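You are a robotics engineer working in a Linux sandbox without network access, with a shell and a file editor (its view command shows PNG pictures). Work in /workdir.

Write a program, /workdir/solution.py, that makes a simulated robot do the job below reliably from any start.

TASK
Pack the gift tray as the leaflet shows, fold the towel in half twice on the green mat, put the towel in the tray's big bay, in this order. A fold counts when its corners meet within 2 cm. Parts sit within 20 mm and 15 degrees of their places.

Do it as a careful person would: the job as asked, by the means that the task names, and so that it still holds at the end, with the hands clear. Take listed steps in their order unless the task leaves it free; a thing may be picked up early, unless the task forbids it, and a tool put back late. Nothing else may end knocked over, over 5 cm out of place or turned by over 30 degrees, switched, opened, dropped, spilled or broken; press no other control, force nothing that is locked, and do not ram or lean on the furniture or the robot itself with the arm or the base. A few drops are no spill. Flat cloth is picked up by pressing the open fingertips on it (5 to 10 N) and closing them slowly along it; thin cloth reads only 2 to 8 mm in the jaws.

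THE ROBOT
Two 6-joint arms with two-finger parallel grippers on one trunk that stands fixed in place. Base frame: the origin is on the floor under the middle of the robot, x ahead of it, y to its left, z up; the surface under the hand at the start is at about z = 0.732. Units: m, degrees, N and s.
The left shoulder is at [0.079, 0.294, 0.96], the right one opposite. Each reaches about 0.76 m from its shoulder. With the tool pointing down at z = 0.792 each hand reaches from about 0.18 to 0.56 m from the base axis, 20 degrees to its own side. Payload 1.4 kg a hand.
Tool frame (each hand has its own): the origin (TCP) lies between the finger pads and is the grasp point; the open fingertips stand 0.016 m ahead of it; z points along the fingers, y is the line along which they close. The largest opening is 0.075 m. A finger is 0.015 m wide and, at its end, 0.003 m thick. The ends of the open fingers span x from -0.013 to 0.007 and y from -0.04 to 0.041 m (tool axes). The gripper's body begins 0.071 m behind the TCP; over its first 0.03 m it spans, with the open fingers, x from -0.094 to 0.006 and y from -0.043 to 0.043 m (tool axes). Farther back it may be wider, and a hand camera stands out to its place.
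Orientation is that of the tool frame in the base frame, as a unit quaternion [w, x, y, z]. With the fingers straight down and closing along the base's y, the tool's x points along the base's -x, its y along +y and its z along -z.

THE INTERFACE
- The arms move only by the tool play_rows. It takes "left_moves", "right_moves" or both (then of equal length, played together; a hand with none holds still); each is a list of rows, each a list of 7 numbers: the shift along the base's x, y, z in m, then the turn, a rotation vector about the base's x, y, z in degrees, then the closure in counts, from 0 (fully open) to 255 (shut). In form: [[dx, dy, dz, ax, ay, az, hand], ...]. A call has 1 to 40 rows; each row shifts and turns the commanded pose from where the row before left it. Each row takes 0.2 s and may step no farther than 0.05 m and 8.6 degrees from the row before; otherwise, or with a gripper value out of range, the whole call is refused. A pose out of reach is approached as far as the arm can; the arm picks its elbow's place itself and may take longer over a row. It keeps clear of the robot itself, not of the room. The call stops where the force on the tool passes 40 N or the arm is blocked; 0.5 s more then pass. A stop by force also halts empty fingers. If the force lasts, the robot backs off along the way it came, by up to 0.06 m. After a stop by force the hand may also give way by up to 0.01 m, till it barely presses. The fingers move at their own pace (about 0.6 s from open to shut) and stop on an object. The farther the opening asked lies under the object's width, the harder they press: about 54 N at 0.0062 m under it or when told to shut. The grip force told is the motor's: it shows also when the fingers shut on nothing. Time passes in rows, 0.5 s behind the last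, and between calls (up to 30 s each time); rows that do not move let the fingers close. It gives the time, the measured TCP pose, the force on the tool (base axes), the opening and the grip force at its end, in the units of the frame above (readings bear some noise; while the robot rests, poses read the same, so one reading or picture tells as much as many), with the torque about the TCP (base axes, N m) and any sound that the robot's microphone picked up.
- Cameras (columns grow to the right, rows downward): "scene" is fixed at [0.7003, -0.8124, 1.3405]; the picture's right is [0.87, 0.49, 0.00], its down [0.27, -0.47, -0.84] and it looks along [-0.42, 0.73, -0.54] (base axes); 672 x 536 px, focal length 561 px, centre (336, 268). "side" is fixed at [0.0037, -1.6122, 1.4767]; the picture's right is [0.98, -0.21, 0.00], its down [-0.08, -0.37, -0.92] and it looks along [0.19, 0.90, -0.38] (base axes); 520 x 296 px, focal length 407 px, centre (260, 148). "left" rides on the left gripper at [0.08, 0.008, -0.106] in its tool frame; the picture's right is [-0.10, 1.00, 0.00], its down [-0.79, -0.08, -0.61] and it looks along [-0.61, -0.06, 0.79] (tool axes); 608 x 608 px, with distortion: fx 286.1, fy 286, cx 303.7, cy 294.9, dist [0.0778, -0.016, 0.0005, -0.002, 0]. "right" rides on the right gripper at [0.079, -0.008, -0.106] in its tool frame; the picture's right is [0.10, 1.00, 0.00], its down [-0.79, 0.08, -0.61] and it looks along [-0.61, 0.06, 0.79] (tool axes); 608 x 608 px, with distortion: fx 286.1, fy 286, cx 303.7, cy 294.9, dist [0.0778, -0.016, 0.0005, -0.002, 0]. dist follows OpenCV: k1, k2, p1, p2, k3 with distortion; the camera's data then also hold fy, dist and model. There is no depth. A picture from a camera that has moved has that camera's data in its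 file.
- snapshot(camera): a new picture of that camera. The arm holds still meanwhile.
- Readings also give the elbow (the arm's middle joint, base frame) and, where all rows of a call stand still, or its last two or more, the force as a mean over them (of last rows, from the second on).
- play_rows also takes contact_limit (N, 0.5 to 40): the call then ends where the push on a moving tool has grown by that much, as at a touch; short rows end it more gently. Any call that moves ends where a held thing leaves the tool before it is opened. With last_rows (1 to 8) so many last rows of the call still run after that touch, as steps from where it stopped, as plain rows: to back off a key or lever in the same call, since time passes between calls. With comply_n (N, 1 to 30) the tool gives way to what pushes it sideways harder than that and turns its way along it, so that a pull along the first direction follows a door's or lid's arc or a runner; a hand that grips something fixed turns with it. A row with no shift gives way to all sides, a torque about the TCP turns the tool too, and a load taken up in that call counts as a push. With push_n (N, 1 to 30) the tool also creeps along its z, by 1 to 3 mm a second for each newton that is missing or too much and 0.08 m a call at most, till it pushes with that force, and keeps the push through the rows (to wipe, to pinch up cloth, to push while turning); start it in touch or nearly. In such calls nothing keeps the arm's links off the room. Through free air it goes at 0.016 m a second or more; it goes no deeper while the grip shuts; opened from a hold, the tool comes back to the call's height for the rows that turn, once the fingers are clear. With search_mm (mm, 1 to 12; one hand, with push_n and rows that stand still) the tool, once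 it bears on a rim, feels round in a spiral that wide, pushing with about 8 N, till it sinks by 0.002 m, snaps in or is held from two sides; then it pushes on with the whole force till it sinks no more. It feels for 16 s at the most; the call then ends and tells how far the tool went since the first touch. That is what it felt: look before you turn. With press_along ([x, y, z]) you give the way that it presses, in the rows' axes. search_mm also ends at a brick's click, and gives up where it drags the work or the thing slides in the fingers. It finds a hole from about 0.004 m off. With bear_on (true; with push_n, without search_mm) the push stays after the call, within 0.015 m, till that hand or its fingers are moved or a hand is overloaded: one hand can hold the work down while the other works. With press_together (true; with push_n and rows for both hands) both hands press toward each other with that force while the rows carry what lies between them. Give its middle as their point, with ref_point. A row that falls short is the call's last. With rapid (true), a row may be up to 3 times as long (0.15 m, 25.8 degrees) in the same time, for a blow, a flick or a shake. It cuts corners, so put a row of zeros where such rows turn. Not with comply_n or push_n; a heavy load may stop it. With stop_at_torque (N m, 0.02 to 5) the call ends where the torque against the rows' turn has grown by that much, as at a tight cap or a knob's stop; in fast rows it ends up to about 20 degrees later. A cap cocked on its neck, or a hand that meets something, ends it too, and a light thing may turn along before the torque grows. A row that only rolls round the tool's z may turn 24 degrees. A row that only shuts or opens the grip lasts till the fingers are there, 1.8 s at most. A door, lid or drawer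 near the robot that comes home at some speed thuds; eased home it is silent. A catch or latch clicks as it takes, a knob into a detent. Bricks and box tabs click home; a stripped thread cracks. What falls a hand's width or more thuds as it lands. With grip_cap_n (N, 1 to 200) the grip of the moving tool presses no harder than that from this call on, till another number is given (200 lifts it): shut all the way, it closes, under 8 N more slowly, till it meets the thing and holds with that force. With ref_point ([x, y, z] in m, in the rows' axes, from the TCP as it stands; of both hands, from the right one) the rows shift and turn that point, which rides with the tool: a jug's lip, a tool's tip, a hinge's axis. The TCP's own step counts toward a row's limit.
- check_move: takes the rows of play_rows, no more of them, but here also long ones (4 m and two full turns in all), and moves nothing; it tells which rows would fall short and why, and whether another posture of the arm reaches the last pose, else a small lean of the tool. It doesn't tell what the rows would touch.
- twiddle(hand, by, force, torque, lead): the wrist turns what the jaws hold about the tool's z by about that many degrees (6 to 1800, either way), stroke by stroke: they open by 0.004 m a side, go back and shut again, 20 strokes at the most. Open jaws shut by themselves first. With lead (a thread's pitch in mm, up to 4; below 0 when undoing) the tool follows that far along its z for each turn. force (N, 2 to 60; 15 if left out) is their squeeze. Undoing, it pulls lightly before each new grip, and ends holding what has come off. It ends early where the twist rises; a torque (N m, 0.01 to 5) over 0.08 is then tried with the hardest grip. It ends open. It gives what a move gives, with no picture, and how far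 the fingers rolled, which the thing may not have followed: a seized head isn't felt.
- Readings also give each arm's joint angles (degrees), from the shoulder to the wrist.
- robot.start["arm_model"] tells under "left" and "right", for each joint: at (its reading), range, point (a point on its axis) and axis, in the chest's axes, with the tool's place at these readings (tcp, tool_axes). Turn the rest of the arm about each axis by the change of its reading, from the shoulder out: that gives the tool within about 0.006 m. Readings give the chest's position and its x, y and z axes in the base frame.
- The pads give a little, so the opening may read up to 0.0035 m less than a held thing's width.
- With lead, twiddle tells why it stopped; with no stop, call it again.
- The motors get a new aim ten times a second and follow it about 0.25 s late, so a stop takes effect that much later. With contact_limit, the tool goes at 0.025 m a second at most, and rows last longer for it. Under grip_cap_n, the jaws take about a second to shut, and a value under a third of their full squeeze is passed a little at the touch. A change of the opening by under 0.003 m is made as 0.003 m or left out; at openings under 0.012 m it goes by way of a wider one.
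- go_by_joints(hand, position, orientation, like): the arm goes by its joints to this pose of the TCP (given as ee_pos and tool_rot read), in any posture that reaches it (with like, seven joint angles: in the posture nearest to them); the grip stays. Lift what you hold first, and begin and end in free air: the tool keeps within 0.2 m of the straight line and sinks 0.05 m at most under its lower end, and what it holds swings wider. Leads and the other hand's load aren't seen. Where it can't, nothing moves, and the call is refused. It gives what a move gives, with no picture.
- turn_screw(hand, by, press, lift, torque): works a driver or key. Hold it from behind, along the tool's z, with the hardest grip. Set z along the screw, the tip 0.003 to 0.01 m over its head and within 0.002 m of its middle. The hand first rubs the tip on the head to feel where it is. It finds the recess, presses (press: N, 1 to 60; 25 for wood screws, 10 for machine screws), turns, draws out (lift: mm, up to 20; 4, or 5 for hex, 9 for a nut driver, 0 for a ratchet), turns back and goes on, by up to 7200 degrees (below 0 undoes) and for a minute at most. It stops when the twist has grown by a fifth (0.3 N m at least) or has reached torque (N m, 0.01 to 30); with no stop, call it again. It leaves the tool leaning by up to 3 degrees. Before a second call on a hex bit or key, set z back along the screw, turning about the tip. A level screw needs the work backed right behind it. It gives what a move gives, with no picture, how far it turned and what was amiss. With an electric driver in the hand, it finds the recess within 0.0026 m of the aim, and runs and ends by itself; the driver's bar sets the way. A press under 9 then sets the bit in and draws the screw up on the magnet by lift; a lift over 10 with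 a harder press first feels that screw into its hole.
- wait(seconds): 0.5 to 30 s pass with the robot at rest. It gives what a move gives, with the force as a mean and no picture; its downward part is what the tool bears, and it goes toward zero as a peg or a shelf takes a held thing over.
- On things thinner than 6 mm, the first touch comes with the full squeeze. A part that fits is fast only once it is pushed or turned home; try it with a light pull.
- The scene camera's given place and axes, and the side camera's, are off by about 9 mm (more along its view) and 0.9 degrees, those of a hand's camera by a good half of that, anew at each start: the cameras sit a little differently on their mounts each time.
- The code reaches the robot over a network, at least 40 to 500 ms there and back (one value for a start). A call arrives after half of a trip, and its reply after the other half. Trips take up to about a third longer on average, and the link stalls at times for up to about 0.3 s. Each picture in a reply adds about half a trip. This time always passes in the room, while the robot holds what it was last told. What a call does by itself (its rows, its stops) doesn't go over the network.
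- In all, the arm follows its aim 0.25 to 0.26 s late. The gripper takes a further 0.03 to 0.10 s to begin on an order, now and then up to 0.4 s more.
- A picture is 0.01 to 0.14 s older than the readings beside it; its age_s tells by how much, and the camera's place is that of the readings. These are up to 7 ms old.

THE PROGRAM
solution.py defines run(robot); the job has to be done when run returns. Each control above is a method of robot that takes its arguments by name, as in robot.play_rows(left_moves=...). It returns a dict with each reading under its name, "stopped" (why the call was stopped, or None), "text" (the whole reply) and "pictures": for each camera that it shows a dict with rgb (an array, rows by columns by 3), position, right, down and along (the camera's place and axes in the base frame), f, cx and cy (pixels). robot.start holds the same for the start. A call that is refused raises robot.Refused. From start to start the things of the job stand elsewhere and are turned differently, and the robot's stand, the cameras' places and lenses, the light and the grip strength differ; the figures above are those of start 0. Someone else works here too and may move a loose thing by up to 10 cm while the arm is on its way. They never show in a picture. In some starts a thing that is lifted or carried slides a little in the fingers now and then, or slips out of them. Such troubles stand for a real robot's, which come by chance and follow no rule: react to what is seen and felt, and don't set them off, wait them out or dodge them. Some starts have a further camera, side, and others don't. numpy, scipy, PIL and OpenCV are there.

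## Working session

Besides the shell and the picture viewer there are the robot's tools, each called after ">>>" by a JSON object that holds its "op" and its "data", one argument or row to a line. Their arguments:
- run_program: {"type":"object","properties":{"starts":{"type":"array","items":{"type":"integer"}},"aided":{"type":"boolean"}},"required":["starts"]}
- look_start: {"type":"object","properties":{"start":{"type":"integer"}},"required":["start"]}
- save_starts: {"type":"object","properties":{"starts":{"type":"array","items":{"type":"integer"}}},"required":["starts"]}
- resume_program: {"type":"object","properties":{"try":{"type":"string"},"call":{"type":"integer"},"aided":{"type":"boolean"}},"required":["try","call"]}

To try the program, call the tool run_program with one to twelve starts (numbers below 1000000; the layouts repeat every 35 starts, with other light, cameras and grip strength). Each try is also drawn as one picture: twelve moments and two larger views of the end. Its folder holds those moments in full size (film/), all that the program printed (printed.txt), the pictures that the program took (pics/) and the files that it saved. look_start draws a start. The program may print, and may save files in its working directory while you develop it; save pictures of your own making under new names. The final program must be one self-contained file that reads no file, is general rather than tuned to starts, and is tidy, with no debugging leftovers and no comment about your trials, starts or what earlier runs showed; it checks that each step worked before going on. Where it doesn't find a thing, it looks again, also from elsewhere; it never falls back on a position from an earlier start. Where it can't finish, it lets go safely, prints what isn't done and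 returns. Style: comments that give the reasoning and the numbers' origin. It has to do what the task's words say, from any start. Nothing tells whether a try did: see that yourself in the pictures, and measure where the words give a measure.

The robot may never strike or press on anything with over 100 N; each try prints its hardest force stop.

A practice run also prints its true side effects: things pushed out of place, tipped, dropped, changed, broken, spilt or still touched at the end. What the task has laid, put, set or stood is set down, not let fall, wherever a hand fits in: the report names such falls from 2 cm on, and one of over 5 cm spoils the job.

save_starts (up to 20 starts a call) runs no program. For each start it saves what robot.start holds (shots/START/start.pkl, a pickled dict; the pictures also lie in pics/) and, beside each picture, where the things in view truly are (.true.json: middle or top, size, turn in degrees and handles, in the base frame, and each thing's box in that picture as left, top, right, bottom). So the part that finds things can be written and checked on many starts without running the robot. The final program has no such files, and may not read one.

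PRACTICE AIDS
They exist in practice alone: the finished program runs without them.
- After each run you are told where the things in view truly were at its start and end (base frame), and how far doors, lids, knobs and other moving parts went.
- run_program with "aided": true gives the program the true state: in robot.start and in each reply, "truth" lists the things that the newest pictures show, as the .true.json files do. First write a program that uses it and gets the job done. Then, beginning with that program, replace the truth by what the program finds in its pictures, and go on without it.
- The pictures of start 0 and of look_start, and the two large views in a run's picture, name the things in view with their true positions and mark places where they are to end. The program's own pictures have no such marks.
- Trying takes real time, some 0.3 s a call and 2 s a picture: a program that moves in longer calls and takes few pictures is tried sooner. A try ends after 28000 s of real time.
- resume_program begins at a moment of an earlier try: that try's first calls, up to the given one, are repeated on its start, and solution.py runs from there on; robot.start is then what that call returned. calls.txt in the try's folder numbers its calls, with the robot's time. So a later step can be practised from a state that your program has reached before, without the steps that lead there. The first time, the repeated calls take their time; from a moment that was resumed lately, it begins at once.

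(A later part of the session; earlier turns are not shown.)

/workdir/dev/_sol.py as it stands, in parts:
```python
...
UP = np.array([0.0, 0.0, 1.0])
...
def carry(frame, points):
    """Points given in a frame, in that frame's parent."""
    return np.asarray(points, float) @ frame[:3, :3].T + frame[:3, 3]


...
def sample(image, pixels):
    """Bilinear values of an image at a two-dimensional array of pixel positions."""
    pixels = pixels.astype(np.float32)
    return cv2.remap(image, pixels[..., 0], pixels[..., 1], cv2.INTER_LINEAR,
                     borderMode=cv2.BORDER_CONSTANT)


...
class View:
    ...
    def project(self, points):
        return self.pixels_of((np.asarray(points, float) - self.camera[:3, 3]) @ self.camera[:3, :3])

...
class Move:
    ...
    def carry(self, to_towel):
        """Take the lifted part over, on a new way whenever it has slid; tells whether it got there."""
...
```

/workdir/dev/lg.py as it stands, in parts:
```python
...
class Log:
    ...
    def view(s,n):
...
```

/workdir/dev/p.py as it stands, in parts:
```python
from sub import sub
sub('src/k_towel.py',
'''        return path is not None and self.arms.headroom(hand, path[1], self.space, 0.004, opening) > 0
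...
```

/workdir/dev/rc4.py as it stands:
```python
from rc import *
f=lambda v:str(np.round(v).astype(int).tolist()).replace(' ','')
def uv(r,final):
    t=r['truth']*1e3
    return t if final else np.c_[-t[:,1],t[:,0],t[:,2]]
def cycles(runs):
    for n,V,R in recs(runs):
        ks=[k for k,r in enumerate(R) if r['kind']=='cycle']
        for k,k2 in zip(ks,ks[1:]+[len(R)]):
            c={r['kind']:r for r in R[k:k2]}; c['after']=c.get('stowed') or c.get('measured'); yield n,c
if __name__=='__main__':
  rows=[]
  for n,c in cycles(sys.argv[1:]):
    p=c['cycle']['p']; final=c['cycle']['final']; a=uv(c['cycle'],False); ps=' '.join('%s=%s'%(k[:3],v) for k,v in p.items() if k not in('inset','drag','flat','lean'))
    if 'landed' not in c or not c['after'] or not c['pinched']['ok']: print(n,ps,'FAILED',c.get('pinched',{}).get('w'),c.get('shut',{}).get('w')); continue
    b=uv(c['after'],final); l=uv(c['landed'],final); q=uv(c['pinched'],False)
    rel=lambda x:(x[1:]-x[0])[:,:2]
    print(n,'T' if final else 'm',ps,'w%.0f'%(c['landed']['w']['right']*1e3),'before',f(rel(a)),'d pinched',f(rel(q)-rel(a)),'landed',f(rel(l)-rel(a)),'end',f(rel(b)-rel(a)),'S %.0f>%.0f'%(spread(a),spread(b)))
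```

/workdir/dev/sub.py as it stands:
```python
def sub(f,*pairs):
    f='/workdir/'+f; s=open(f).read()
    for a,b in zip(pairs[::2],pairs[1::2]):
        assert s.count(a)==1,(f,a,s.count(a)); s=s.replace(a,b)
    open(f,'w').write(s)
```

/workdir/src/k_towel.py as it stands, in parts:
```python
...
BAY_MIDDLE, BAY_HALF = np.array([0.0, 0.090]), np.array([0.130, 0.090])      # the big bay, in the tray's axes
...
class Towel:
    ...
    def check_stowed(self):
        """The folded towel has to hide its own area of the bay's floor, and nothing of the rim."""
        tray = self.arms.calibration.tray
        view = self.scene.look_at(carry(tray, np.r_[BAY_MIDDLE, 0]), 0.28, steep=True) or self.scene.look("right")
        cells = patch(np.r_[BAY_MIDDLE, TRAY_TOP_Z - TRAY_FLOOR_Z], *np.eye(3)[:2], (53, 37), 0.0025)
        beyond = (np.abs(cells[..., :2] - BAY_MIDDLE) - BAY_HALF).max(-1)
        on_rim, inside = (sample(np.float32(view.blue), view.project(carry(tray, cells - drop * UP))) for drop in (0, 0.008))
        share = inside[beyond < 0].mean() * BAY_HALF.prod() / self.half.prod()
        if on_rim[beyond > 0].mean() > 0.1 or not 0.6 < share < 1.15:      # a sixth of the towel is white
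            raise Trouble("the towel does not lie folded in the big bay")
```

```bash
cd /workdir/dev && python3 - <<'EOF'
from sub import sub
sub('src/k_towel.py','''        on_rim, inside = (sample(np.float32(view.blue), view.project(carry(tray, cells - drop * UP))) for drop in (0, 0.008))
        share = inside[beyond < 0].mean() * BAY_HALF.prod() / self.half.prod()
        if on_rim[beyond > 0].mean() > 0.1 or not 0.6 < share < 1.15:      # a sixth of the towel is white
''','''        pale = view.shares[..., 2] - view.shares[..., 0] > -0.03      # blue or white, unlike wood
        on_rim, inside = (sample(np.float32(mask), view.project(carry(tray, cells - drop * UP)))
                          for mask, drop in ((view.blue, 0.0), (pale, 0.014)))
        share = inside[beyond < 0].mean() * BAY_HALF.prod() / self.half.prod()
        if on_rim[beyond > 0].mean() > 0.1 or not 0.85 < share < 1.3:
''')
EOF
python3 rc.py 1 036 037 038 039 040 | cut -c1-260
```

```text
040_178 r o 32 tries 1 stop 0 tilt 12 bite 20 pz 3 Fz 5 cx -0 w 2.4 G 51 inj 11 seen -2 slide 8 slide2 -2 slide3 9 land -0 z 11 flap -3 res -6 resy -11 cz 11
040_176 r o 32 tries 1 stop 0 tilt 8 bite 18 pz 1 Fz 3 cx -0 w 3.5 G 6 inj 11 seen -1 slide 8 slide2 -3 slide3 3 land 3 z 10 flap -1 res 1 resy -6 cz 9
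040_209 r o 32 tries 1 stop 1 tilt -12 bite 22 pz 0 Fz 5 cx 1 w 3.0 G 6 inj 14 seen -1 slide 7 slide2 -3 slide3 9 land 5 z 11 flap -0 res -4 resy -5 cz 13
037_124 r o 32 tries 1 stop 0 tilt 45 bite 18 pz 4 Fz 5 cx 3 w 2.4 G 53 inj 12 seen -1 slide 13 slide2 -1 slide3 1 land 0 z 11 flap 0 res -1 resy 0 cz 15
036_81 r o 32 tries 1 stop 0 tilt 8 bite 21 pz -1 Fz 6 cx 2 w 2.5 G 50 inj 10 seen -1 slide 6 slide2 -4 slide3 7 land 3 z 11 flap 1 res -5 resy -7 cz 15
038_108 r o 32 tries 1 stop 0 tilt 12 bite 24 pz 2 Fz 5 cx 0 w 2.7 G 51 inj 14 seen -1 slide 6 slide2 -1 slide3 7 land 1 z 12 flap 1 res -7 resy -6 cz 13
036_93 r o 32 tries 1 stop 0 tilt 45 bite 16 pz 4 Fz 4 cx 3 w 2.2 G 57 inj 14 seen -2 slide 17 slide2 0 slide3 -0 land 1 z 12 flap 1 res 0 resy -5 cz 10
037_110 r o 32 tries 1 stop 0 tilt 37 bite 19 pz 4 Fz 6 cx 1 w 2.3 G 49 inj 13 seen -3 slide 12 slide2 -2 slide3 1 land 3 z 12 flap 1 res 1 resy -3 cz 10
038_116 r o 32 tries 1 stop 0 tilt 8 bite 21 pz 1 Fz 4 cx 0 w 2.7 G 50 inj 11 seen -1 slide 6 slide2 -2 slide3 9 land 1 z 11 flap 1 res -9 resy -6 cz 14
039_143 r o 32 tries 2 stop 0 tilt 8 bite 24 pz -0 Fz 5 cx -1 w 2.5 G 50 inj 19 seen -3 slide 4 slide2 -2 slide3 13 land 4 z 10 flap 2 res -11 resy -4 cz 13
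039_145 r o 32 tries 1 stop 1 tilt 36 bite 19 pz 4 Fz 2 cx -2 w 2.3 G 50 inj 13 seen -2 slide 10 slide2 -1 slide3 1 land -0 z 12 flap 2 res -3 resy -2 cz 17
039_141 r o 32 tries 1 stop 0 tilt 8 bite 20 pz 0 Fz 4 cx 1 w 2.5 G 54 inj 9 seen -1 slide 6 slide2 -2 slide3 1 land 3 z 11 flap 2 res 0 resy -5 cz 12
039_161 r o 32 tries 1 stop 0 tilt 45 bite 19 pz 4 Fz 4 cx 1 w 2.3 G 50 inj 16 seen -1 slide 13 slide2 -1 slide3 1 land 5 z 12 flap 2 res 2 resy -3 cz 10
038_124 r o 32 tries 1 stop 0 tilt 45 bite 17 pz 4 Fz 4 cx 3 w 2.2 G 60 inj 12 seen -1 slide 13 slide2 0 slide3 -0 land -1 z 11 flap 2 res -3 resy -1 cz 14
036_73 r o 32 tries 1 stop 0 tilt 8 bite 19 pz -1 Fz 3 cx 0 w 2.6 G 51 inj 10 seen -2 slide 8 slide2 -4 slide3 8 land 3 z 11 flap 2 res -7 resy -5 cz 14
036_96 r o 32 tries 1 stop 0 tilt 36 bite 19 pz 3 Fz 3 cx -1 w 2.0 G 55 inj 10 seen -2 slide 7 slide2 -1 slide3 -1 land -0 z 11 flap 3 res -2 resy -8 cz 11
040_180 r o 32 tries 1 stop 0 tilt 37 bite 20 pz 3 Fz 5 cx 1 w 2.3 G 50 inj 15 seen -1 slide 11 slide2 -0 slide3 0 land 1 z 11 flap 3 res -2 resy -7 cz 11
040_194 r o 32 tries 1 stop 0 tilt 45 bite 16 pz 4 Fz 3 cx 1 w 2.2 G 60 inj 15 seen -1 slide 15 slide2 -1 slide3 0 land 4 z 11 flap 3 res 1 resy 0 cz 16
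038_106 r o 32 tries 1 stop 0 tilt 8 bite 22 pz -0 Fz 4 cx -0 w 2.4 G 54 inj 12 seen -2 slide 6 slide2 -3 slide3 -0 land 2 z 11 flap 3 res -1 resy -7 cz 11
039_152 r o 32 tries 1 stop 0 tilt 32 bite 23 pz 2 Fz 4 cx -1 w 2.2 G 52 inj 13 seen -2 slide 6 slide2 -1 slide3 1 land 0 z 11 flap 3 res -4 resy -8 cz 12
040_177 r o 32 tries 1 stop 0 tilt 24 bite 20 pz 2 Fz 5 cx -1 w 2.3 G 50 inj 15 seen -2 slide 10 slide2 -2 slide3 -0 land 1 z 11 flap 3 res -2 resy -5 cz 9
037_126 r o 32 tries 1 stop 1 tilt 45 bite 17 pz 4 Fz 5 cx -0 w 2.3 G 50 inj 11 seen -2 slide 16 slide2 -1 slide3 -1 land -1 z 11 flap 3 res -3 resy -1 cz 9
039_159 r o 32 tries 1 stop 0 tilt 45 bite 17 pz 4 Fz 3 cx 2 w 2.2 G 60 inj 13 seen -2 slide 15 slide2 -2 slide3 -0 land 2 z 13 flap 3 res -1 resy 1 cz 12
038_117 r o 32 tries 1 stop 0 tilt 32 bite 23 pz 3 Fz 5 cx 0 w 2.3 G 52 inj 14 seen -2 slide 7 slide2 0 slide3 0 land 0 z 10 flap 3 res -3 resy -7 cz 13
036_70 r o 32 tries 1 stop 0 tilt 8 bite 19 pz -1 Fz 6 cx 1 w 2.5 G 54 inj 10 seen -0 slide 7 slide2 -4 slide3 6 land 5 z 10 flap 4 res -5 resy -5 cz 14
037_112 r o 32 tries 1 stop 1 tilt 32 bite 21 pz 2 Fz 6 cx 0 w 2.2 G 52 inj 12 seen -2 slide 8 slide2 -3 slide3 0 land 1 z 10 flap 4 res -3 resy -5 cz 12
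036_77 r o 32 tries 1 stop 0 tilt 24 bite 20 pz 1 Fz 3 cx -0 w 2.3 G 52 inj 11 seen -1 slide 7 slide2 -2 slide3 0 land 1 z 11 flap 4 res -3 resy -8 cz 10
040_182 r o 32 tries 1 stop 0 tilt 28 bite 18 pz 2 Fz 2 cx -1 w 2.2 G 52 inj 11 seen -1 slide 8 slide2 -1 slide3 0 land -3 z 10 flap 4 res -7 resy -4 cz 12
038_123 r o 32 tries 1 stop 0 tilt 32 bite 21 pz 3 Fz 6 cx -2 w 2.5 G 50 inj 13 seen -2 slide 7 slide2 -3 slide3 0 land 2 z 12 flap 4 res -2 resy -4 cz 10
038_107 r o 32 tries 1 stop 1 tilt 28 bite 22 pz 3 Fz 5 cx -2 w 2.3 G 54 inj 14 seen -2 slide 7 slide2 -5 slide3 -0 land 5 z 11 flap 5 res 0 resy -5 cz 11
036_91 r o 32 tries 1 stop 0 tilt 45 bite 16 pz 6 Fz 2 cx -1 w 2.4 G 50 inj 17 seen -1 slide 15 slide2 -2 slide3 1 land 7 z 11 flap 5 res 1 resy -6 cz 14
038_112 r o 32 tries 1 stop 0 tilt 32 bite 20 pz 3 Fz 5 cx -1 w 2.2 G 52 inj 13 seen -1 slide 8 slide2 -2 slide3 0 land 3 z 11 flap 5 res -2 resy -3 cz 12
037_131 r o 32 tries 1 stop 1 tilt 33 bite 23 pz 2 Fz 4 cx -1 w 2.4 G 56 inj 12 seen -2 slide 6 slide2 -1 slide3 0 land 1 z 11 flap 5 res -4 resy -4 cz 11
040_175 r o 32 tries 1 stop 0 tilt 8 bite 21 pz -0 Fz 6 cx 1 w 2.5 G 54 inj 11 seen -1 slide 6 slide2 -3 slide3 4 land 5 z 11 flap 5 res -4 resy -7 cz 15
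037_107 r o 32 tries 1 stop 0 tilt 28 bite 22 pz 3 Fz 6 cx -1 w 2.5 G 54 inj 16 seen -1 slide 9 slide2 -2 slide3 -0 land 5 z 12 flap 5 res 0 resy -1 cz 11
037_106 r o 32 tries 1 stop 1 tilt 8 bite 21 pz -1 Fz 6 cx 4 w 2.7 G 54 inj 10 seen -2 slide 8 slide2 -2 slide3 1 land 1 z 11 flap 5 res -5 resy -6 cz 10
036_104 r o 32 tries 2 stop 1 tilt -12 bite 24 pz 1 Fz 3 cx -2 w 2.7 G 56 inj 19 seen 0 slide 4 slide2 1 slide3 6 land 5 z 11 flap 5 res -6 resy -5 cz 12
037_116 r o 32 tries 1 stop 0 tilt 8 bite 21 pz 1 Fz 5 cx 2 w 2.7 G 50 inj 9 seen -2 slide 6 slide2 -3 slide3 5 land 2 z 11 flap 5 res -8 resy -4 cz 16
039_147 r o 32 tries 1 stop 0 tilt 28 bite 21 pz 2 Fz 4 cx 0 w 2.2 G 45 inj 12 seen -2 slide 8 slide2 -1 slide3 0 land 0 z 11 flap 5 res -5 resy -3 cz 11
038_110 r o 32 tries 1 stop 0 tilt 36 bite 20 pz 3 Fz 5 cx 4 w 2.3 G 50 inj 15 seen -1 slide 15 slide2 -1 slide3 -1 land 3 z 12 flap 5 res -1 resy -1 cz 12
036_86 r o 32 tries 1 stop 0 tilt 8 bite 22 pz 1 Fz 3 cx 3 w 2.4 G 59 inj 9 seen -1 slide 6 slide2 -2 slide3 0 land 1 z 11 flap 6 res -5 resy -2 cz 10
037_123 r o 32 tries 1 stop 0 tilt 32 bite 20 pz 2 Fz 5 cx -2 w 2.5 G 50 inj 13 seen -2 slide 8 slide2 -2 slide3 -1 land 1 z 11 flap 6 res -4 resy -4 cz 11
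038_105 r o 32 tries 1 stop 0 tilt 8 bite 22 pz 1 Fz 7 cx 0 w 2.2 G 54 inj 14 seen -2 slide 9 slide2 -5 slide3 6 land 7 z 10 flap 7 res -6 resy -7 cz 15
040_187 r o 32 tries 2 stop 1 tilt 32 bite 23 pz 3 Fz 5 cx 2 w 2.2 G 52 inj 16 seen -2 slide 5 slide2 0 slide3 0 land 1 z 11 flap 7 res -6 resy -8 cz 11
037_105 r o 32 tries 2 stop 1 tilt 8 bite 24 pz 1 Fz 5 cx -1 w 2.4 G 54 inj 19 seen -2 slide 6 slide2 -4 slide3 1 land 6 z 10 flap 9 res -4 resy -3 cz 11
039_142 r o 32 tries 2 stop 0 tilt 25 bite 22 pz 2 Fz 6 cx -4 w 2.5 G 54 inj 18 seen -1 slide 3 slide2 -4 slide3 1 land 8 z 12 flap 9 res -2 resy -4 cz 9
039_140 r o 32 tries 2 stop 0 tilt 8 bite 26 pz 1 Fz 5 cx 1 w 4.0 G 7 inj 23 seen -2 slide 9 slide2 -1 slide3 8 land 8 z 11 flap 11 res -11 resy -5 cz 9
040_193 r o 32 tries 1 stop 0 tilt 32 bite 21 pz 3 Fz 6 cx -1 w 2.6 G 50 inj 16 seen -2 slide 10 slide2 -2 slide3 -2 land 3 z 12 flap 12 res -7 resy 3 cz 11
036_89 r o 32 tries 1 stop 0 tilt 45 bite 17 pz 4 Fz 5 cx 0 w 3.2 G 60 inj 14 seen -2 slide 13 slide2 -3 slide3 -2 land 6 z 12 flap 13 res -5 resy 0 cz 21
039_158 r o 32 tries 1 stop 0 tilt 32 bite 21 pz 3 Fz 5 cx -1 w 2.5 G 45 inj 20 seen -2 slide 13 slide2 -4 slide3 -1 land 10 z 13 flap 15 res -4 resy 1 cz 12
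  N 50 o 32.0±0.1(-0.1) tries 1.1±0.3(0.3) stop 0.2±0.4(0.0) tilt 24.3±15.6(0.1) bite 20.4±2.2(0.3) pz 2.1±1.6(0.1) Fz 4.5±1.2(0.2) cx 0.3±1.6(-0.2) w 2.5±0.3(0.2) G 49.8±11.5(0.1) inj 13.5±3.0(0.5) seen -1.6±0.6(-0.1) slide 8.8±3.4(0.0) slide2 -2.0±1.4(-0.2) 
039_140 l o 32 tries 2 stop 0 tilt 16 bite 18 pz 1 Fz 6 cx -6 w 2.2 G 54 inj 11 seen -2 slide 4 slide2 -0 slide3 5 land 10 z 11 flap 1 res 4 resy -8 cz 9
036_104 l o 32 tries 2 stop 1 tilt 8 bite 21 pz -1 Fz 5 cx -2 w 2.5 G 56 inj 11 seen -2 slide 7 slide2 -0 slide3 1 land 8 z 11 flap 2 res 5 resy -8 cz 9
037_123 l o 32 tries 1 stop 0 tilt 40 bite 21 pz 4 Fz 4 cx -1 w 2.2 G 43 inj 10 seen -1 slide 6 slide2 -1 slide3 3 land 13 z 13 flap 4 res 6 resy -5 cz 10
040_193 l o 32 tries 1 stop 0 tilt 40 bite 20 pz 4 Fz 8 cx 1 w 2.4 G 48 inj 8 seen -1 slide 7 slide2 -1 slide3 9 land 13 z 13 flap 5 res -1 resy -5 cz 13
037_112 l o 32 tries 1 stop 1 tilt 24 bite 18 pz 3 Fz 3 cx -1 w 2.2 G 52 inj 8 seen -1 slide 10 slide2 -0 slide3 0 land 12 z 12 flap 7 res 5 resy -12 cz 10
037_105 l o 32 tries 2 stop 1 tilt 8 bite 22 pz 0 Fz 5 cx -1 w 3.6 G 54 inj 24 seen -1 slide -1 slide2 1 slide3 8 land 17 z 11 flap 8 res 1 resy -6 cz 9
039_143 l o 32 tries 2 stop 0 tilt 8 bite 18 pz 1 Fz 6 cx -3 w 2.5 G 51 inj 13 seen -2 slide 6 slide2 -1 slide3 3 land 12 z 10 flap 9 res 0 resy -6 cz 14
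040_176 l o 32 tries 1 stop 0 tilt 12 bite 20 pz 0 Fz 5 cx -1 w 2.6 G 14 inj 10 seen -1 slide 8 slide2 -1 slide3 -0 land 10 z 12 flap 9 res 1 resy -8 cz 12
038_107 l o 32 tries 1 stop 1 tilt 8 bite 19 pz -1 Fz 4 cx 0 w 2.3 G 54 inj 10 seen 0 slide 8 slide2 1 slide3 -0 land 9 z 11 flap 9 res 0 resy -12 cz 9
039_145 l o 32 tries 1 stop 1 tilt 20 bite 20 pz 2 Fz 5 cx -0 w 2.3 G 50 inj 5 seen -1 slide 6 slide2 -0 slide3 -0 land 13 z 12 flap 10 res 3 resy -4 cz 10
040_182 l o 32 tries 1 stop 0 tilt 24 bite 20 pz 0 Fz 3 cx 0 w 2.2 G 52 inj 9 seen -2 slide 8 slide2 -0 slide3 0 land 11 z 13 flap 10 res 1 resy -8 cz 12
037_107 l o 32 tries 1 stop 0 tilt 8 bite 22 pz -0 Fz 5 cx 2 w 2.3 G 54 inj 9 seen -1 slide 7 slide2 0 slide3 -0 land 9 z 11 flap 10 res -1 resy -10 cz 10
037_131 l o 32 tries 1 stop 1 tilt 24 bite 21 pz 1 Fz 4 cx 0 w 2.1 G 54 inj 9 seen -1 slide 9 slide2 -1 slide3 0 land 12 z 12 flap 10 res 2 resy -8 cz 11
038_123 l o 32 tries 1 stop 0 tilt 40 bite 21 pz 4 Fz 5 cx -1 w 2.2 G 50 inj 8 seen -1 slide 5 slide2 -1 slide3 1 land 12 z 14 flap 10 res 1 resy -6 cz 10
039_142 l o 32 tries 2 stop 0 tilt 12 bite 21 pz 1 Fz 4 cx 0 w 2.3 G 54 inj 10 seen -3 slide 7 slide2 -1 slide3 0 land 7 z 10 flap 10 res -3 resy -10 cz 10
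038_124 l o 32 tries 1 stop 0 tilt 40 bite 16 pz 3 Fz 5 cx -0 w 2.0 G 60 inj 13 seen -1 slide 16 slide2 0 slide3 -0 land 12 z 11 flap 10 res 2 resy -6 cz 9
039_141 l o 32 tries 1 stop 0 tilt 12 bite 20 pz 1 Fz 3 cx 0 w 2.3 G 54 inj 8 seen -1 slide 7 slide2 0 slide3 0 land 10 z 11 flap 10 res 0 resy -10 cz 12
037_124 l o 32 tries 1 stop 0 tilt 41 bite 16 pz 5 Fz 3 cx -0 w 2.0 G 60 inj 11 seen -2 slide 15 slide2 0 slide3 -0 land 11 z 12 flap 11 res 0 resy -8 cz 9
040_177 l o 32 tries 1 stop 0 tilt 8 bite 19 pz -0 Fz 4 cx -0 w 2.3 G 54 inj 9 seen -1 slide 8 slide2 0 slide3 -0 land 8 z 10 flap 11 res -3 resy -13 cz 11
038_108 l o 32 tries 1 stop 0 tilt 8 bite 20 pz 0 Fz 7 cx 0 w 2.4 G 51 inj 8 seen -2 slide 8 slide2 0 slide3 1 land 6 z 10 flap 11 res -6 resy -11 cz 9
036_96 l o 32 tries 1 stop 0 tilt 24 bite 19 pz 1 Fz 4 cx -0 w 2.0 G 55 inj 8 seen -2 slide 7 slide2 0 slide3 -0 land 12 z 12 flap 11 res 1 resy -12 cz 11
036_73 l o 32 tries 1 stop 0 tilt 8 bite 19 pz -0 Fz 7 cx 1 w 2.4 G 51 inj 7 seen -2 slide 8 slide2 -0 slide3 -0 land 6 z 10 flap 11 res -5 resy -9 cz 9
036_77 l o 32 tries 1 stop 0 tilt 24 bite 21 pz 1 Fz 4 cx -1 w 2.3 G 48 inj 10 seen -1 slide 6 slide2 -0 slide3 1 land 13 z 13 flap 11 res 1 resy -12 cz 11
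038_112 l o 32 tries 1 stop 0 tilt 24 bite 21 pz 1 Fz 5 cx -3 w 2.2 G 52 inj 10 seen -1 slide 5 slide2 -0 slide3 0 land 13 z 13 flap 11 res 2 resy -5 cz 11
040_187 l o 32 tries 2 stop 1 tilt 8 bite 18 pz -0 Fz 4 cx -2 w 2.5 G 52 inj 10 seen -3 slide 10 slide2 0 slide3 -1 land 7 z 11 flap 11 res -3 resy -13 cz 10
039_159 l o 32 tries 1 stop 0 tilt 40 bite 20 pz 3 Fz 4 cx 1 w 2.2 G 60 inj 13 seen -1 slide 14 slide2 0 slide3 -0 land 12 z 11 flap 11 res 1 resy -7 cz 9
037_126 l o 32 tries 1 stop 1 tilt 44 bite 17 pz 4 Fz 5 cx -0 w 2.3 G 50 inj 16 seen -1 slide 23 slide2 -0 slide3 2 land 16 z 13 flap 11 res 3 resy -10 cz 12
038_117 l o 32 tries 1 stop 0 tilt 8 bite 20 pz 1 Fz 6 cx 2 w 2.3 G 52 inj 4 seen -5 slide 9 slide2 0 slide3 0 land 10 z 10 flap 11 res -1 resy -12 cz 10
036_91 l o 32 tries 1 stop 0 tilt 40 bite 15 pz 4 Fz 4 cx 1 w 2.2 G 50 inj 10 seen -2 slide 16 slide2 -1 slide3 0 land 10 z 11 flap 11 res -1 resy -10 cz 11
040_180 l o 32 tries 1 stop 0 tilt 20 bite 22 pz 1 Fz 6 cx 1 w 2.2 G 50 inj 9 seen -2 slide 7 slide2 -0 slide3 0 land 14 z 13 flap 12 res 2 resy -8 cz 12
037_106 l o 32 tries 1 stop 1 tilt 12 bite 21 pz 2 Fz 6 cx 1 w 2.4 G 54 inj 8 seen -1 slide 7 slide2 0 slide3 0 land 8 z 11 flap 12 res -4 resy -9 cz 12
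036_93 l o 32 tries 1 stop 0 tilt 32 bite 18 pz 3 Fz 4 cx 2 w 2.1 G 57 inj 12 seen -1 slide 14 slide2 0 slide3 -0 land 12 z 11 flap 12 res 0 resy -10 cz 11
039_152 l o 32 tries 1 stop 0 tilt 8 bite 19 pz -0 Fz 5 cx 1 w 2.3 G 52 inj 8 seen -1 slide 9 slide2 2 slide3 -2 land 9 z 11 flap 13 res -2 resy -11 cz 11
040_209 l o 32 tries 1 stop 1 tilt 8 bite 21 pz -1 Fz 6 cx -0 w 3.2 G 7 inj 14 seen -1 slide 12 slide2 -1 slide3 1 land 11 z 11 flap 13 res -3 resy -13 cz 15
038_110 l o 32 tries 1 stop 0 tilt 20 bite 21 pz 1 Fz 4 cx -2 w 2.5 G 50 inj 11 seen -0 slide 6 slide2 0 slide3 -0 land 12 z 12 flap 14 res -2 resy -8 cz 10
038_106 l o 32 tries 1 stop 0 tilt 12 bite 23 pz 1 Fz 5 cx -1 w 2.4 G 54 inj 14 seen -1 slide 10 slide2 0 slide3 1 land 12 z 11 flap 15 res -4 resy -13 cz 12
037_116 l o 32 tries 1 stop 0 tilt 8 bite 20 pz -1 Fz 4 cx 2 w 2.4 G 50 inj 7 seen -2 slide 8 slide2 0 slide3 0 land 5 z 13 flap 17 res -12 resy -8 cz 17
036_89 l o 32 tries 1 stop 0 tilt 40 bite 18 pz 3 Fz 5 cx 1 w 2.3 G 60 inj 22 seen -2 slide 24 slide2 0 slide3 4 land 21 z 13 flap 17 res 0 resy -8 cz 15
040_194 l o 32 tries 1 stop 0 tilt 40 bite 17 pz 3 Fz 5 cx 1 w 2.5 G 59 inj 22 seen -2 slide 25 slide2 0 slide3 0 land 20 z 13 flap 17 res 3 resy -8 cz 9
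038_105 l o 32 tries 1 stop 0 tilt 8 bite 22 pz -0 Fz 3 cx -2 w 2.6 G 54 inj 22 seen -2 slide 17 slide2 0 slide3 2 land 13 z 12 flap 19 res -8 resy -9 cz 15
036_81 l o 32 tries 1 stop 0 tilt 8 bite 19 pz -0 Fz 5 cx 2 w 2.2 G 50 inj 6 seen -2 slide 9 slide2 1 slide3 -1 land 4 z 13 flap 19 res -14 resy -10 cz 16
036_86 l o 32 tries 1 stop 0 tilt 8 bite 22 pz -1 Fz 4 cx -1 w 2.9 G 59 inj 23 seen -2 slide 19 slide2 -0 slide3 0 land 17 z 10 flap 20 res -3 resy -10 cz 9
037_110 l o 32 tries 1 stop 0 tilt 20 bite 21 pz 2 Fz 4 cx -1 w 2.3 G 50 inj 10 seen -1 slide 7 slide2 0 slide3 0 land 14 z 13 flap 21 res -7 resy -8 cz 10
039_161 l o 32 tries 1 stop 0 tilt 40 bite 16 pz 5 Fz 4 cx 1 w 2.6 G 50 inj 18 seen -2 slide 23 slide2 0 slide3 -2 land 18 z 13 flap 25 res -5 resy -7 cz 12
039_147 l o 32 tries 1 stop 0 tilt 24 bite 22 pz 2 Fz 3 cx -2 w 3.4 G 52 inj 20 seen -2 slide 15 slide2 1 slide3 -1 land 16 z 11 flap 26 res -9 resy -10 cz 13
040_175 l o 32 tries 1 stop 0 tilt 8 bite 22 pz 0 Fz 4 cx 0 w 2.9 G 54 inj 23 seen -2 slide 22 slide2 -1 slide3 4 land 15 z 12 flap 27 res -16 resy -13 cz 8
036_70 l o 32 tries 1 stop 0 tilt 8 bite 21 pz -0 Fz 5 cx -0 w 3.0 G 53 inj 22 seen -2 slide 20 slide2 -3 slide3 2 land 19 z 12 flap 28 res -11 resy -13 cz 11
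040_178 l o 32 tries 1 stop 0 tilt 8 bite 24 pz 0 Fz 5 cx -5 w 3.2 G 51 inj 25 seen -1 slide 15 slide2 -1 slide3 2 land 14 z 12 flap 32 res -20 resy -19 cz 8
039_158 l o 32 tries 1 stop 0 tilt 40 bite 21 pz 5 Fz 6 cx 0 w 3.1 G 50 inj 17 seen -1 slide 14 slide2 0 slide3 -1 land 16 z 14 flap 33 res -16 resy -15 cz 10
038_116 l o 32 tries 1 stop 0 tilt 8 bite 21 pz 0 Fz 5 cx -0 w 3.0 G 50 inj 3 seen -19 slide 18 slide2 0 slide3 1 land -10 z 12 flap 39 res -50 resy -13 cz 7
  N 50 o 32.0±0.1(0.0) tries 1.1±0.3(-0.3) stop 0.2±0.4(-0.3) tilt 20.1±13.1(-0.1) bite 19.8±1.9(0.3) pz 1.4±1.7(-0.0) Fz 4.7±1.0(-0.0) cx -0.3±1.5(0.0) w 2.5±0.4(0.6) G 51.2±9.0(0.0) inj 12.1±5.6(0.4) seen -1.9±2.6(-0.5) slide 11.0±5.9(0.6) slide2 -0.2±0.7(-0
```

```bash
cd /workdir/dev && cat e21.py rc5.py; python3 rc5.py 040 | cut -c1-250; grep -h -E "^(F1|F2|FS) " ../runs/032_start*/out.txt
```

```text
# edge pinch at the corners, practised on the mat after the first one
def cycle(T,p,final):
    arms,tray=T.arms,T.arms.calibration.tray
    BITES[4]=bite=BITES[4]._replace(inset=p['inset'],pinned=p['pinned'],opening=p['opening'])
    rec('cycle',T,p=p,final=final); out('CYCLE',p,final)
    if final: T.stow(); return True
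    Q=arms.calibration.mat@flat_pose(-.045,-.075,0,-90)
    x,y=T.half[1]-bite.flap-.003,-T.half[0]+bite.inset
    over,touching,laid=(T.hanging_pose(carry(Q,pt),yaw_of(Q)+90,lean) for *pt,lean in[(x-.125,0,.2,0),(x-.125,0,.145,0),(x,y,.026,12)])
    if not T.try_to_lift(): T.measure(); rec('missed',T); return False
    rec('hanging',T,['right'],snap=True)
    arms.move({'right':pose_line(over,touching,laid)},pace=.3)
    T.let_go({'right':laid}); T.frame=Q@flat_pose(0,0,0,90); T.measure()
    return True
def pick(k=None):
    return dict(kind='A',inset=R.choice((.04,.055)),opening=.074,pinned=R.choice((False,True)))
def experiment(tap,arms):
    sc=Scene(arms); sc.explore(); T=Towel(sc); checkpoint(tap,T)
    T.fold_first(); T.fold_second()
    for k in range(2): cycle(T,pick(),False)
    cycle(T,pick(),True)
    withdraw(sc)
from rc4 import *
ims=[]; want=sys.argv[2:]
for n,V,R in recs(sys.argv[1:2]):
    ks=[k for k,r in enumerate(R) if r['kind']=='cycle']; byn=None
    for j,(k,k2) in enumerate(zip(ks,ks[1:]+[len(R)])):
        c={}
        for r in R[k:k2]: c.setdefault(r['kind'],r)
        p=c['cycle']['p']; final=c['cycle']['final']; a=c['cycle']['truth']*1e3
        last=c.get('stowed') or c.get('measured') or R[k2-1]
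        turn=(lambda t:t) if not final else (lambda t:np.c_[t[:,1],-t[:,0],t[:,2]]) if p['kind']=='A' else (lambda t:np.c_[-t[:,1],t[:,0],t[:,2]])
        rel=lambda x:(x[1:]-x[0])[:,:2]; b=turn(last['truth']*1e3)
        print(n,j,'T' if final else 'm',p['kind'],p['inset'],p['opening'],p.get('pinned'),'ok' if c.get('pinched',{}).get('ok') else 'MISS','w%.1f'%(c['pinched']['w']['right']*1e3) if 'pinched' in c else '',last['kind'],'before',f(rel(a)),'stop',int(bool(c['shut']['stopped'])),'z',f(c['pinched']['truth'][:,2]*1e3),'wl %.1f'%(c['landed']['w']['right']*1e3) if 'landed' in c else '','change',f(rel(b)-rel(a)),'S %.0f>%.0f'%(spread(a),spread(b)),
              *[('sq',f(rel(turn(r['truth']*1e3))),round(spread(r['truth']*1e3))) for r in R[k:k2] if r['kind']=='squared'])
        if '%s:%d'%(n.split('_')[1],j) in want:
            if byn is None: byn={e['n']:e for e in pickle.load(open(f'/workdir/runs/{n.replace("_","_start")}/log.pkl','rb'))['log']}
            at=lambda m:byn[max(q for q in byn if q<=m)]['pic']['rgb']
            for kind in('pinched','hanging','landed'):
                ims.append(cv2.resize(at(c[kind]['n'])[:450,80:530],(360,360)) if kind in c else np.zeros((360,360,3),np.uint8))
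            ims.append(cv2.resize(at(c['hanging']['n']+1)[60:460,130:530],(360,360)) if 'hanging' in c else np.zeros((360,360,3),np.uint8))
            ims.append(cv2.resize(at(last['n']+(3 if last['kind']=='left' else 0))[:450,80:530],(360,360)))
if ims: sheet(ims,5)
040_175 0 m A 0.04 0.074 True ok w10.8 measured before [[-3,-8],[4,-11],[20,-6]] stop 0 z [3,25,47,56] wl 10.8 change [[-139,-125],[-143,-128],[-147,-127]] S 23>197
040_175 1 m A 0.055 0.074 True ok w11.5 measured before [[-142,-133],[-139,-139],[-127,-133]] stop 0 z [3,6,29,70] wl 11.5 change [[19,-13],[12,-15],[13,-19]] S 197>200
040_175 2 T A 0.04 0.074 False ok w10.4 stowed before [[-123,-146],[-127,-154],[-114,-152]] stop 0 z [3,33,35,43] wl 9.4 change [[0,4],[-4,3],[-7,-1]] S 200>200
040_176 0 m A 0.055 0.074 False ok w11.7 measured before [[2,-5],[6,-12],[5,-1]] stop 1 z [29,31,37,64] wl 11.4 change [[3,-7],[8,-10],[1,-3]] S 13>26
040_176 1 m A 0.055 0.074 False ok w12.8 measured before [[5,-12],[14,-22],[6,-4]] stop 0 z [31,24,31,74] wl 12.3 change [[-3,6],[-3,8],[-9,11]] S 26>25
040_176 2 T A 0.04 0.074 True ok w11.9 stowed before [[2,-6],[11,-14],[-3,7]] stop 1 z [33,34,35,73] wl 10.6 change [[-4,5],[-3,5],[-4,7]] S 25>27
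040_177 0 m A 0.055 0.074 True ok w11.7 measured before [[-1,-4],[2,-1],[6,1]] stop 1 z [29,35,43,72] wl 11.3 change [[0,-3],[3,-9],[-2,-5]] S 9>11
040_177 1 m A 0.055 0.074 True ok w10.9 measured before [[-1,-7],[5,-10],[4,-4]] stop 0 z [3,18,35,63] wl 10.1 change [[-164,-131],[-163,-135],[-162,-133]] S 11>215
040_177 2 T A 0.04 0.074 True MISS w74.9 pinched before [[-165,-138],[-158,-145],[-158,-137]] stop 1 z [3,5,18,36] wl 9.7 change [[34,290],[27,295],[30,286]] S 215>201
040_178 0 m A 0.055 0.074 True ok w10.8 measured before [[-5,-8],[0,-3],[17,-1]] stop 1 z [34,48,51,79] wl 10.4 change [[0,-6],[-4,-10],[-4,-10]] S 23>18
040_178 1 m A 0.04 0.074 False ok w12.4 measured before [[-5,-14],[-4,-13],[13,-11]] stop 0 z [26,26,38,82] wl 12.0 change [[5,-3],[5,0],[0,4]] S 18>17
040_178 2 T A 0.055 0.074 False ok w12.0 stowed before [[0,-17],[1,-13],[13,-7]] stop 0 z [25,19,34,84] wl 11.2 change [[8,0],[6,5],[7,3]] S 17>20
040_180 0 m A 0.04 0.074 True ok w11.6 measured before [[-3,-4],[2,-6],[-2,-1]] stop 1 z [30,34,46,81] wl 11.1 change [[4,-7],[5,-5],[4,-4]] S 6>13
040_180 1 m A 0.055 0.074 False ok w13.8 measured before [[1,-11],[7,-11],[2,-5]] stop 1 z [24,25,36,57] wl 12.5 change [[0,4],[2,-3],[0,-4]] S 13>17
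040_180 2 T A 0.04 0.074 False ok w13.1 stowed before [[1,-7],[9,-14],[2,-9]] stop 0 z [27,26,37,58] wl 12.5 change [[-1,-3],[-3,4],[-3,6]] S 17>12
040_182 0 m A 0.055 0.074 False ok w11.7 measured before [[-8,-2],[-4,-6],[-5,5]] stop 0 z [30,32,41,69] wl 11.6 change [[-1,-2],[1,-1],[-10,6]] S 11>22
040_182 1 m A 0.055 0.074 True ok w12.8 measured before [[-9,-4],[-3,-7],[-15,11]] stop 1 z [30,34,43,82] wl 12.4 change [[-1,1],[3,0],[-2,3]] S 22>27
040_182 2 T A 0.055 0.074 True ok w12.1 stowed before [[-10,-3],[0,-7],[-17,14]] stop 1 z [28,34,38,76] wl 11.1 change [[-2,1],[-3,1],[-6,1]] S 27>29
040_187 0 m A 0.055 0.074 False ok w11.0 measured before [[-7,-5],[-6,-8],[-4,-4]] stop 0 z [21,28,35,72] wl 10.3 change [[7,-4],[11,-16],[8,-16]] S 10>25
040_187 1 m A 0.04 0.074 True ok w12.3 measured before [[0,-9],[5,-24],[4,-20]] stop 1 z [29,27,26,52] wl 11.8 change [[4,0],[5,3],[1,5]] S 25>23
040_187 2 T A 0.04 0.074 True ok w12.7 stowed before [[4,-9],[10,-21],[5,-15]] stop 0 z [28,35,34,53] wl 11.5 change [[2,2],[3,6],[5,7]] S 23>20
040_193 0 m A 0.055 0.074 True ok w13.1 measured before [[-7,2],[-4,-2],[1,11]] stop 1 z [19,25,37,72] wl 12.6 change [[2,-5],[2,-10],[-7,-2]] S 14>21
040_193 1 m A 0.055 0.074 False ok w12.8 measured before [[-5,-3],[-2,-12],[-6,9]] stop 0 z [20,26,33,73] wl 12.1 change [[0,1],[1,1],[0,1]] S 21>22
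040_193 2 T A 0.055 0.074 False ok w11.6 stowed before [[-5,-2],[-1,-11],[-6,10]] stop 1 z [19,28,31,70] wl 9.4 change [[9,0],[10,-1],[11,-1]] S 22>21
040_194 0 m A 0.055 0.074 True ok w13.5 measured before [[0,0],[5,-6],[2,6]] stop 0 z [13,20,36,71] wl 13.2 change [[-4,-1],[-7,-4],[-12,5]] S 12>22
040_194 1 m A 0.04 0.074 False ok w10.3 measured before [[-4,-1],[-2,-10],[-10,11]] stop 0 z [20,25,43,71] wl 10.0 change [[1,-5],[3,-6],[1,-6]] S 22>23
040_194 2 T A 0.04 0.074 True ok w11.0 stowed before [[-3,-6],[1,-16],[-9,5]] stop 0 z [47,52,44,78] wl 9.5 change [[7,2],[11,3],[6,5]] S 23>27
040_209 0 m A 0.055 0.074 False ok w11.6 measured before [[-3,-5],[0,-3],[3,2]] stop 0 z [26,23,48,86] wl 11.3 change [[2,-1],[3,-6],[0,-6]] S 9>9
040_209 1 m A 0.055 0.074 True ok w12.4 measured before [[-1,-6],[3,-9],[3,-4]] stop 1 z [24,23,44,67] wl 11.9 change [[-4,9],[-2,1],[-2,1]] S 9>13
040_209 2 T A 0.055 0.074 True ok w11.9 left before [[-5,3],[1,-8],[1,-3]] stop 1 z [34,41,40,58] wl 11.1 change [[2,1],[3,9],[0,13]] S 13>10
F1 [-8. -7.] [ -2. -12.]
F2 [[-8, -4], [-9, -12], [-8, -2]] 15
FS [[4, -8], [10, -11], [-5, -19]] 20
F1 [1. 0.] [  0. -11.]
F2 [[0, 1], [8, -15], [8, -3]] 18
FS [[0, -2], [12, 7], [-5, -2]] 19
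F1 [-9. -8.] [  1. -12.]
F2 [[-8, -8], [-5, -6], [0, -7]] 11
FS [[12, -3], [10, 0], [3, -4]] 12
F1 [ 3. -5.] [ -2. -10.]
F2 [[2, -2], [9, -25], [10, -20]] 27
FS [[10, 3], [34, 8], [27, 7]] 35
F1 [ 2. -7.] [-1. -9.]
F2 [[1, -5], [3, -6], [6, -2]] 7
FS [[10, 6], [5, 3], [-2, 1]] 13
F1 [ 3. -7.] [ -2. -10.]
F2 [[2, -5], [1, -2], [7, -4]] 8
FS [[12, 5], [11, 6], [5, 2]] 13
F1 [ 1. -3.] [-19. -13.]
F2 [[1, -4], [7, -7], [24, 4]] 24
FS [[9, 3], [8, 12], [2, 26]] 26
F1 [ 6. -5.] [ 5. -9.]
F2 [[5, -3], [5, -1], [6, 1]] 6
FS [[9, 10], [5, 11], [-2, 3]] 13
F1 [ 3. -8.] [ -3. -14.]
F2 [[2, -6], [-9, -4], [3, 0]] 13
FS [[10, 4], [8, -9], [5, -1]] 13
```

```bash
cd /workdir && diff src_031/k_towel.py src/k_towel.py | head -330; grep -n -E "w 0.00[2-4]" runs/040_start176/out.txt | head -20 | cut -c1-330
```

```text
13,14c13,17
< Bite = collections.namedtuple("Bite", "inset opening least flap")
< BITES = {1: Bite(0.030, 0.032, 0.0015, 0.007), 2: Bite(0.040, 0.046, 0.0052, 0.024), 4: Bite(0.050, 0.074, 0.0098, 0.060)}
---
> Bite = collections.namedtuple("Bite", "inset opening least flap pinned release")
> BITES = {1: Bite(0.030, 0.032, 0.0015, 0.007, False, [(0.044, 0.07)]),
>          2: Bite(0.040, 0.046, 0.0052, 0.026, True, [(0.015, 0.008), (0.031, 0.012), (0.057, 0.05)]),
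>          4: Bite(0.050, 0.074, 0.0098, 0.060, False, [(OPEN, 0.07)])}
> Hold = collections.namedtuple("Hold", "inset farthest")
33c36
<     """The views that look down on a point within 45 degrees of the vertical."""
---
>     """The views that look down on a point within 53 degrees of the vertical."""
35c38
<     return [view for slope, view in sorted(slopes, key=lambda pair: -pair[0]) if slope > 0.7]
---
>     return [view for slope, view in sorted(slopes, key=lambda pair: -pair[0]) if slope > 0.6]
41c44
<     return [shifted(blend(start, end, share), min(height, 1.2 * share * length, 0.9 * (1 - share) * length) * UP)
---
>     return [shifted(blend(start, end, share), min(height, 1.2 * share * length, (1 - share) * length) * UP)
128a132
>         """Where layers lie askew, their corner is taken to be where their outermost edges cross."""
130,131c134,139
<         if found is not None:
<             self.corners[tuple(which)] = found
---
>         corner = self.corners[tuple(which)] if found is None else found
>         for outward, along in itertools.permutations(np.diag(which)):
>             point = corner - 0.02 * self.direction(along)
>             edge = self.find_edge(views, point, outward)
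>             corner = corner if edge is None else corner + edge - point
>         self.corners[tuple(which)] = corner
157a166,180
>     def gather(self, hands, outward, **options):
>         """Shut the jaws step by step while the hands follow their outer fingers; tells why it stopped.
> 
>         So the inner fingertip pins the cloth to the mat: dragged along, it would slip on it. The
>         steps are 4 mm, but under 12 mm they are 6: there, the gripper may leave a small one out.
>         """
>         arms, bite, poses = self.arms, BITES[self.layers], {}
>         steps = np.r_[np.arange(max(arms.opening[hand] for hand in hands) - 0.004, 0.011, -0.004), 0.006, 0, 0]
>         steps = np.repeat(steps, 1 + bite.pinned)      # the hand follows a row after each step
>         for hand in hands:
>             way = arms.tool(hand)[:3, 1] * np.sign(arms.tool(hand)[:3, 1] @ self.direction(outward))
>             changes = np.minimum(np.maximum(steps[:-1], bite.least) - arms.opening[hand], 0)
>             poses[hand] = [pose(bite.pinned * change / 2 * way) for change in np.r_[0, 0, changes]]
>         return arms.send(poses, dict.fromkeys(hands, steps), **options)
> 
179,184c202,204
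<         # The press stays while the jaws shut, unless a stop ends it. They shut by 4 mm a row, but
<         # under 12 mm by 6: there, the gripper may leave a small step out.
<         for press in ({}, PRESS):
<             steps = np.r_[np.arange(max(arms.opening[hand] for hand in hands) - 0.004, 0.011, -0.004), 0.006, 0, 0]
<             if not arms.send({hand: [np.eye(4)] * (len(steps) + 1) for hand in hands}, dict.fromkeys(hands, steps), **press):
<                 break
---
>         if self.gather(hands, outward):      # the press stays while the jaws shut, unless a stop ends it
>             self.gather(hands, outward, **PRESS)
>         track = {hand: [fingertips(arms.tool(hand))] for hand in hands}
187a208,209
>             for hand in hands:
>                 track[hand].append(fingertips(arms.tool(hand)))
189c211
<             return insets
---
>             return {hand: Hold(insets[hand], max(track[hand], key=self.direction(outward).dot)) for hand in hands}
201,203c223,226
<         arms.grip(list(tools), min(BITES[self.layers].opening + 0.012, OPEN), rows=4)
<         for hand in tools:
<             arms.rise(hand, 0.07, pace=0.4)
---
>         for opening, height in BITES[self.layers].release:
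>             arms.grip(list(tools), opening, rows=4)
>             for hand in tools:
>                 arms.rise(hand, height)
212c235
<     def landing_point(self, outward, along, inset):
---
>     def landing_point(self, outward, along, inset, flap):
214c237
<         offset = self.direction(BITES[self.layers].flap * outward - inset * along)
---
>         offset = self.direction(flap * outward - inset * along)
216a240,250
>     def flap(self, outward, along, hold):
>         """How far beyond the fingertips a held edge will come to lie.
> 
>         A single layer is gathered now more, now less. But the pinch draws it taut, so what is
>         missing between the opposite edge and the fingertips is in the jaws; 0.7 of that unrolls.
>         """
>         if self.layers > 1:
>             return BITES[self.layers].flap
>         taut = (hold.farthest - self.corner(-outward, along)) @ self.direction(outward)
>         return 0.7 * np.clip(2 * np.abs(outward) @ self.half - taut, 0.010, 0.032)
> 
223c257
<         point = self.landing_point(outward, along, BITES[self.layers].inset)
---
>         point = self.landing_point(outward, along, BITES[self.layers].inset, BITES[self.layers].flap)
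231a266,277
>     def draw_in(self, outward, corners):
>         """Pull the pinched towel until its other end is 3 cm inside the mat; returns the shift.
> 
>         That end is pinched next, and a fingertip that lands beside the mat catches on its rim.
>         """
>         mat = self.arms.calibration.mat
>         end = min(carry(inverse(mat), self.corner(-outward, along))[:2] @ outward for along in corners.values())
>         pull = self.direction(outward) * np.clip(0.03 - end - np.abs(outward) @ MAT_HALF, 0, 0.05)
>         self.arms.move({hand: [shifted(self.arms.tool(hand), pull)] for hand in corners}, pace=0.2)
>         self.corners = {which: corner + pull for which, corner in self.corners.items()}
>         return pull
> 
238,239c284,285
<         insets = self.pinch(outward, corners, starts)
<         if insets is None:
---
>         holds = self.pinch(outward, corners, starts)
>         if holds is None:
240a287,289
>         if self.layers > 1:
>             pull = self.draw_in(outward, corners)
>             starts, ends = ({hand: shifted(tools[hand], pull) for hand in corners} for tools in (starts, ends))
250,251c299,300
<             landing = self.landing_point(outward, along, insets[hand]) + self.direction(bias[hand])
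<             shifts[hand] = (landing - fingertips(ends[hand])) * (1, 1, 0)
---
>             landing = self.landing_point(outward, along, holds[hand].inset, self.flap(outward, along, holds[hand]))
>             shifts[hand] = (landing + self.direction(bias[hand]) - fingertips(ends[hand])) * (1, 1, 0)
283c332
<                   {"right": 0.012 * RIGHT + 0.002 * NEAR, "left": 0.006 * RIGHT})
---
>                   {"right": 0.014 * RIGHT + 0.008 * NEAR, "left": 0.008 * RIGHT})
287c336
<         self.fold(LEFT, {"left": NEAR}, [0], 0.08, {"left": 0.001 * RIGHT})
---
>         self.fold(LEFT, {"left": NEAR}, [0], 0.08, {"left": 0.003 * RIGHT + 0.001 * NEAR})
339c388,390
<         on_rim, inside = (sample(np.float32(view.blue), view.project(carry(tray, cells - drop * UP))) for drop in (0, 0.008))
---
>         pale = view.shares[..., 2] - view.shares[..., 0] > -0.03      # blue or white, unlike wood
>         on_rim, inside = (sample(np.float32(mask), view.project(carry(tray, cells - drop * UP)))
>                           for mask, drop in ((view.blue, 0.0), (pale, 0.014)))
341c392
<         if on_rim[beyond > 0].mean() > 0.1 or not 0.6 < share < 1.15:      # a sixth of the towel is white
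---
>         if on_rim[beyond > 0].mean() > 0.1 or not 0.85 < share < 1.3:
69:#56 t124.4 (185+24.3) 8  l [0.5114, 0.099, 0.756] [ 25  70  44  66  79 -64] F [1.7, -0.7, 6.3] w 0.0035 18.4 r [0.5293, -0.216, 0.7536] [ 12  63  60  59  82 -80] F [0.0, 0.4, 4.4] w 0.0044 11.0  
70:#57 t126.8 (209+9.8) 9  l [0.5097, 0.1009, 0.7593] [ 25  70  45  66  79 -64] F [-2.3, 0.7, 1.4] w 0.0029 14.5 r [0.5265, -0.2165, 0.7576] [ 12  62  60  60  82 -80] F [1.2, 1.3, -0.4] w 0.0035 6.9  
71:#58 t129.2 (219+13.0) 9  l [0.5108, 0.1004, 0.7686] [ 25  70  43  68  79 -64] F [-1.8, 0.6, -1.2] w 0.0026 13.7 r [0.5247, -0.2172, 0.7674] [ 12  61  60  62  82 -80] F [1.5, 1.9, -1.6] w 0.0035 6.4  
75:#61 t133.2 (237+16.0) 15  l [0.3326, 0.0881, 0.8219] [ 43  22 117  30  91 -44] F [2.5, -1.5, -0.6] w 0.0026 14.2 r [0.3458, -0.2293, 0.8237] [ 19   9 133  26  84 -71] F [2.6, 1.2, -0.2] w 0.0035 6.5  
78:#64 t136.3 (257+11.4) 11  l [0.2665, 0.0748, 0.7653] [ 57  24 133   8 101 -30] F [1.6, -0.2, 1.7] w 0.0026 13.8 r [0.2743, -0.2385, 0.7646] [ 26   5 162  -7  90 -64] F [1.4, 0.0, 0.9] w 0.0035 5.9  
79:#65 t137.5 (268+5.1) 3  l [0.2655, 0.0744, 0.7646] [ 57  24 133   9 100 -30] F [-0.2, 1.9, 1.5] w 0.0026 14.0 r [0.2737, -0.2404, 0.7624] [ 25   6 162  -7  89 -65] F [-1.6, 1.5, 2.5] w 0.0035 6.8  
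80:#66 t138.7 (273+4.1) 3  l [0.2653, 0.0743, 0.7634] [ 58  24 133   9 100 -30] F [-0.7, 4.0, 3.9] w 0.0026 13.8 r [0.2736, -0.241, 0.7604] [ 25   6 162  -7  89 -65] F [-0.8, 0.4, 2.4] w 0.0035 6.3  
```

```bash
cd /workdir/dev && python3 rc5.py 040 187:0 182:0 176:0 209:0 > /dev/null
```

```text
(no output)
```

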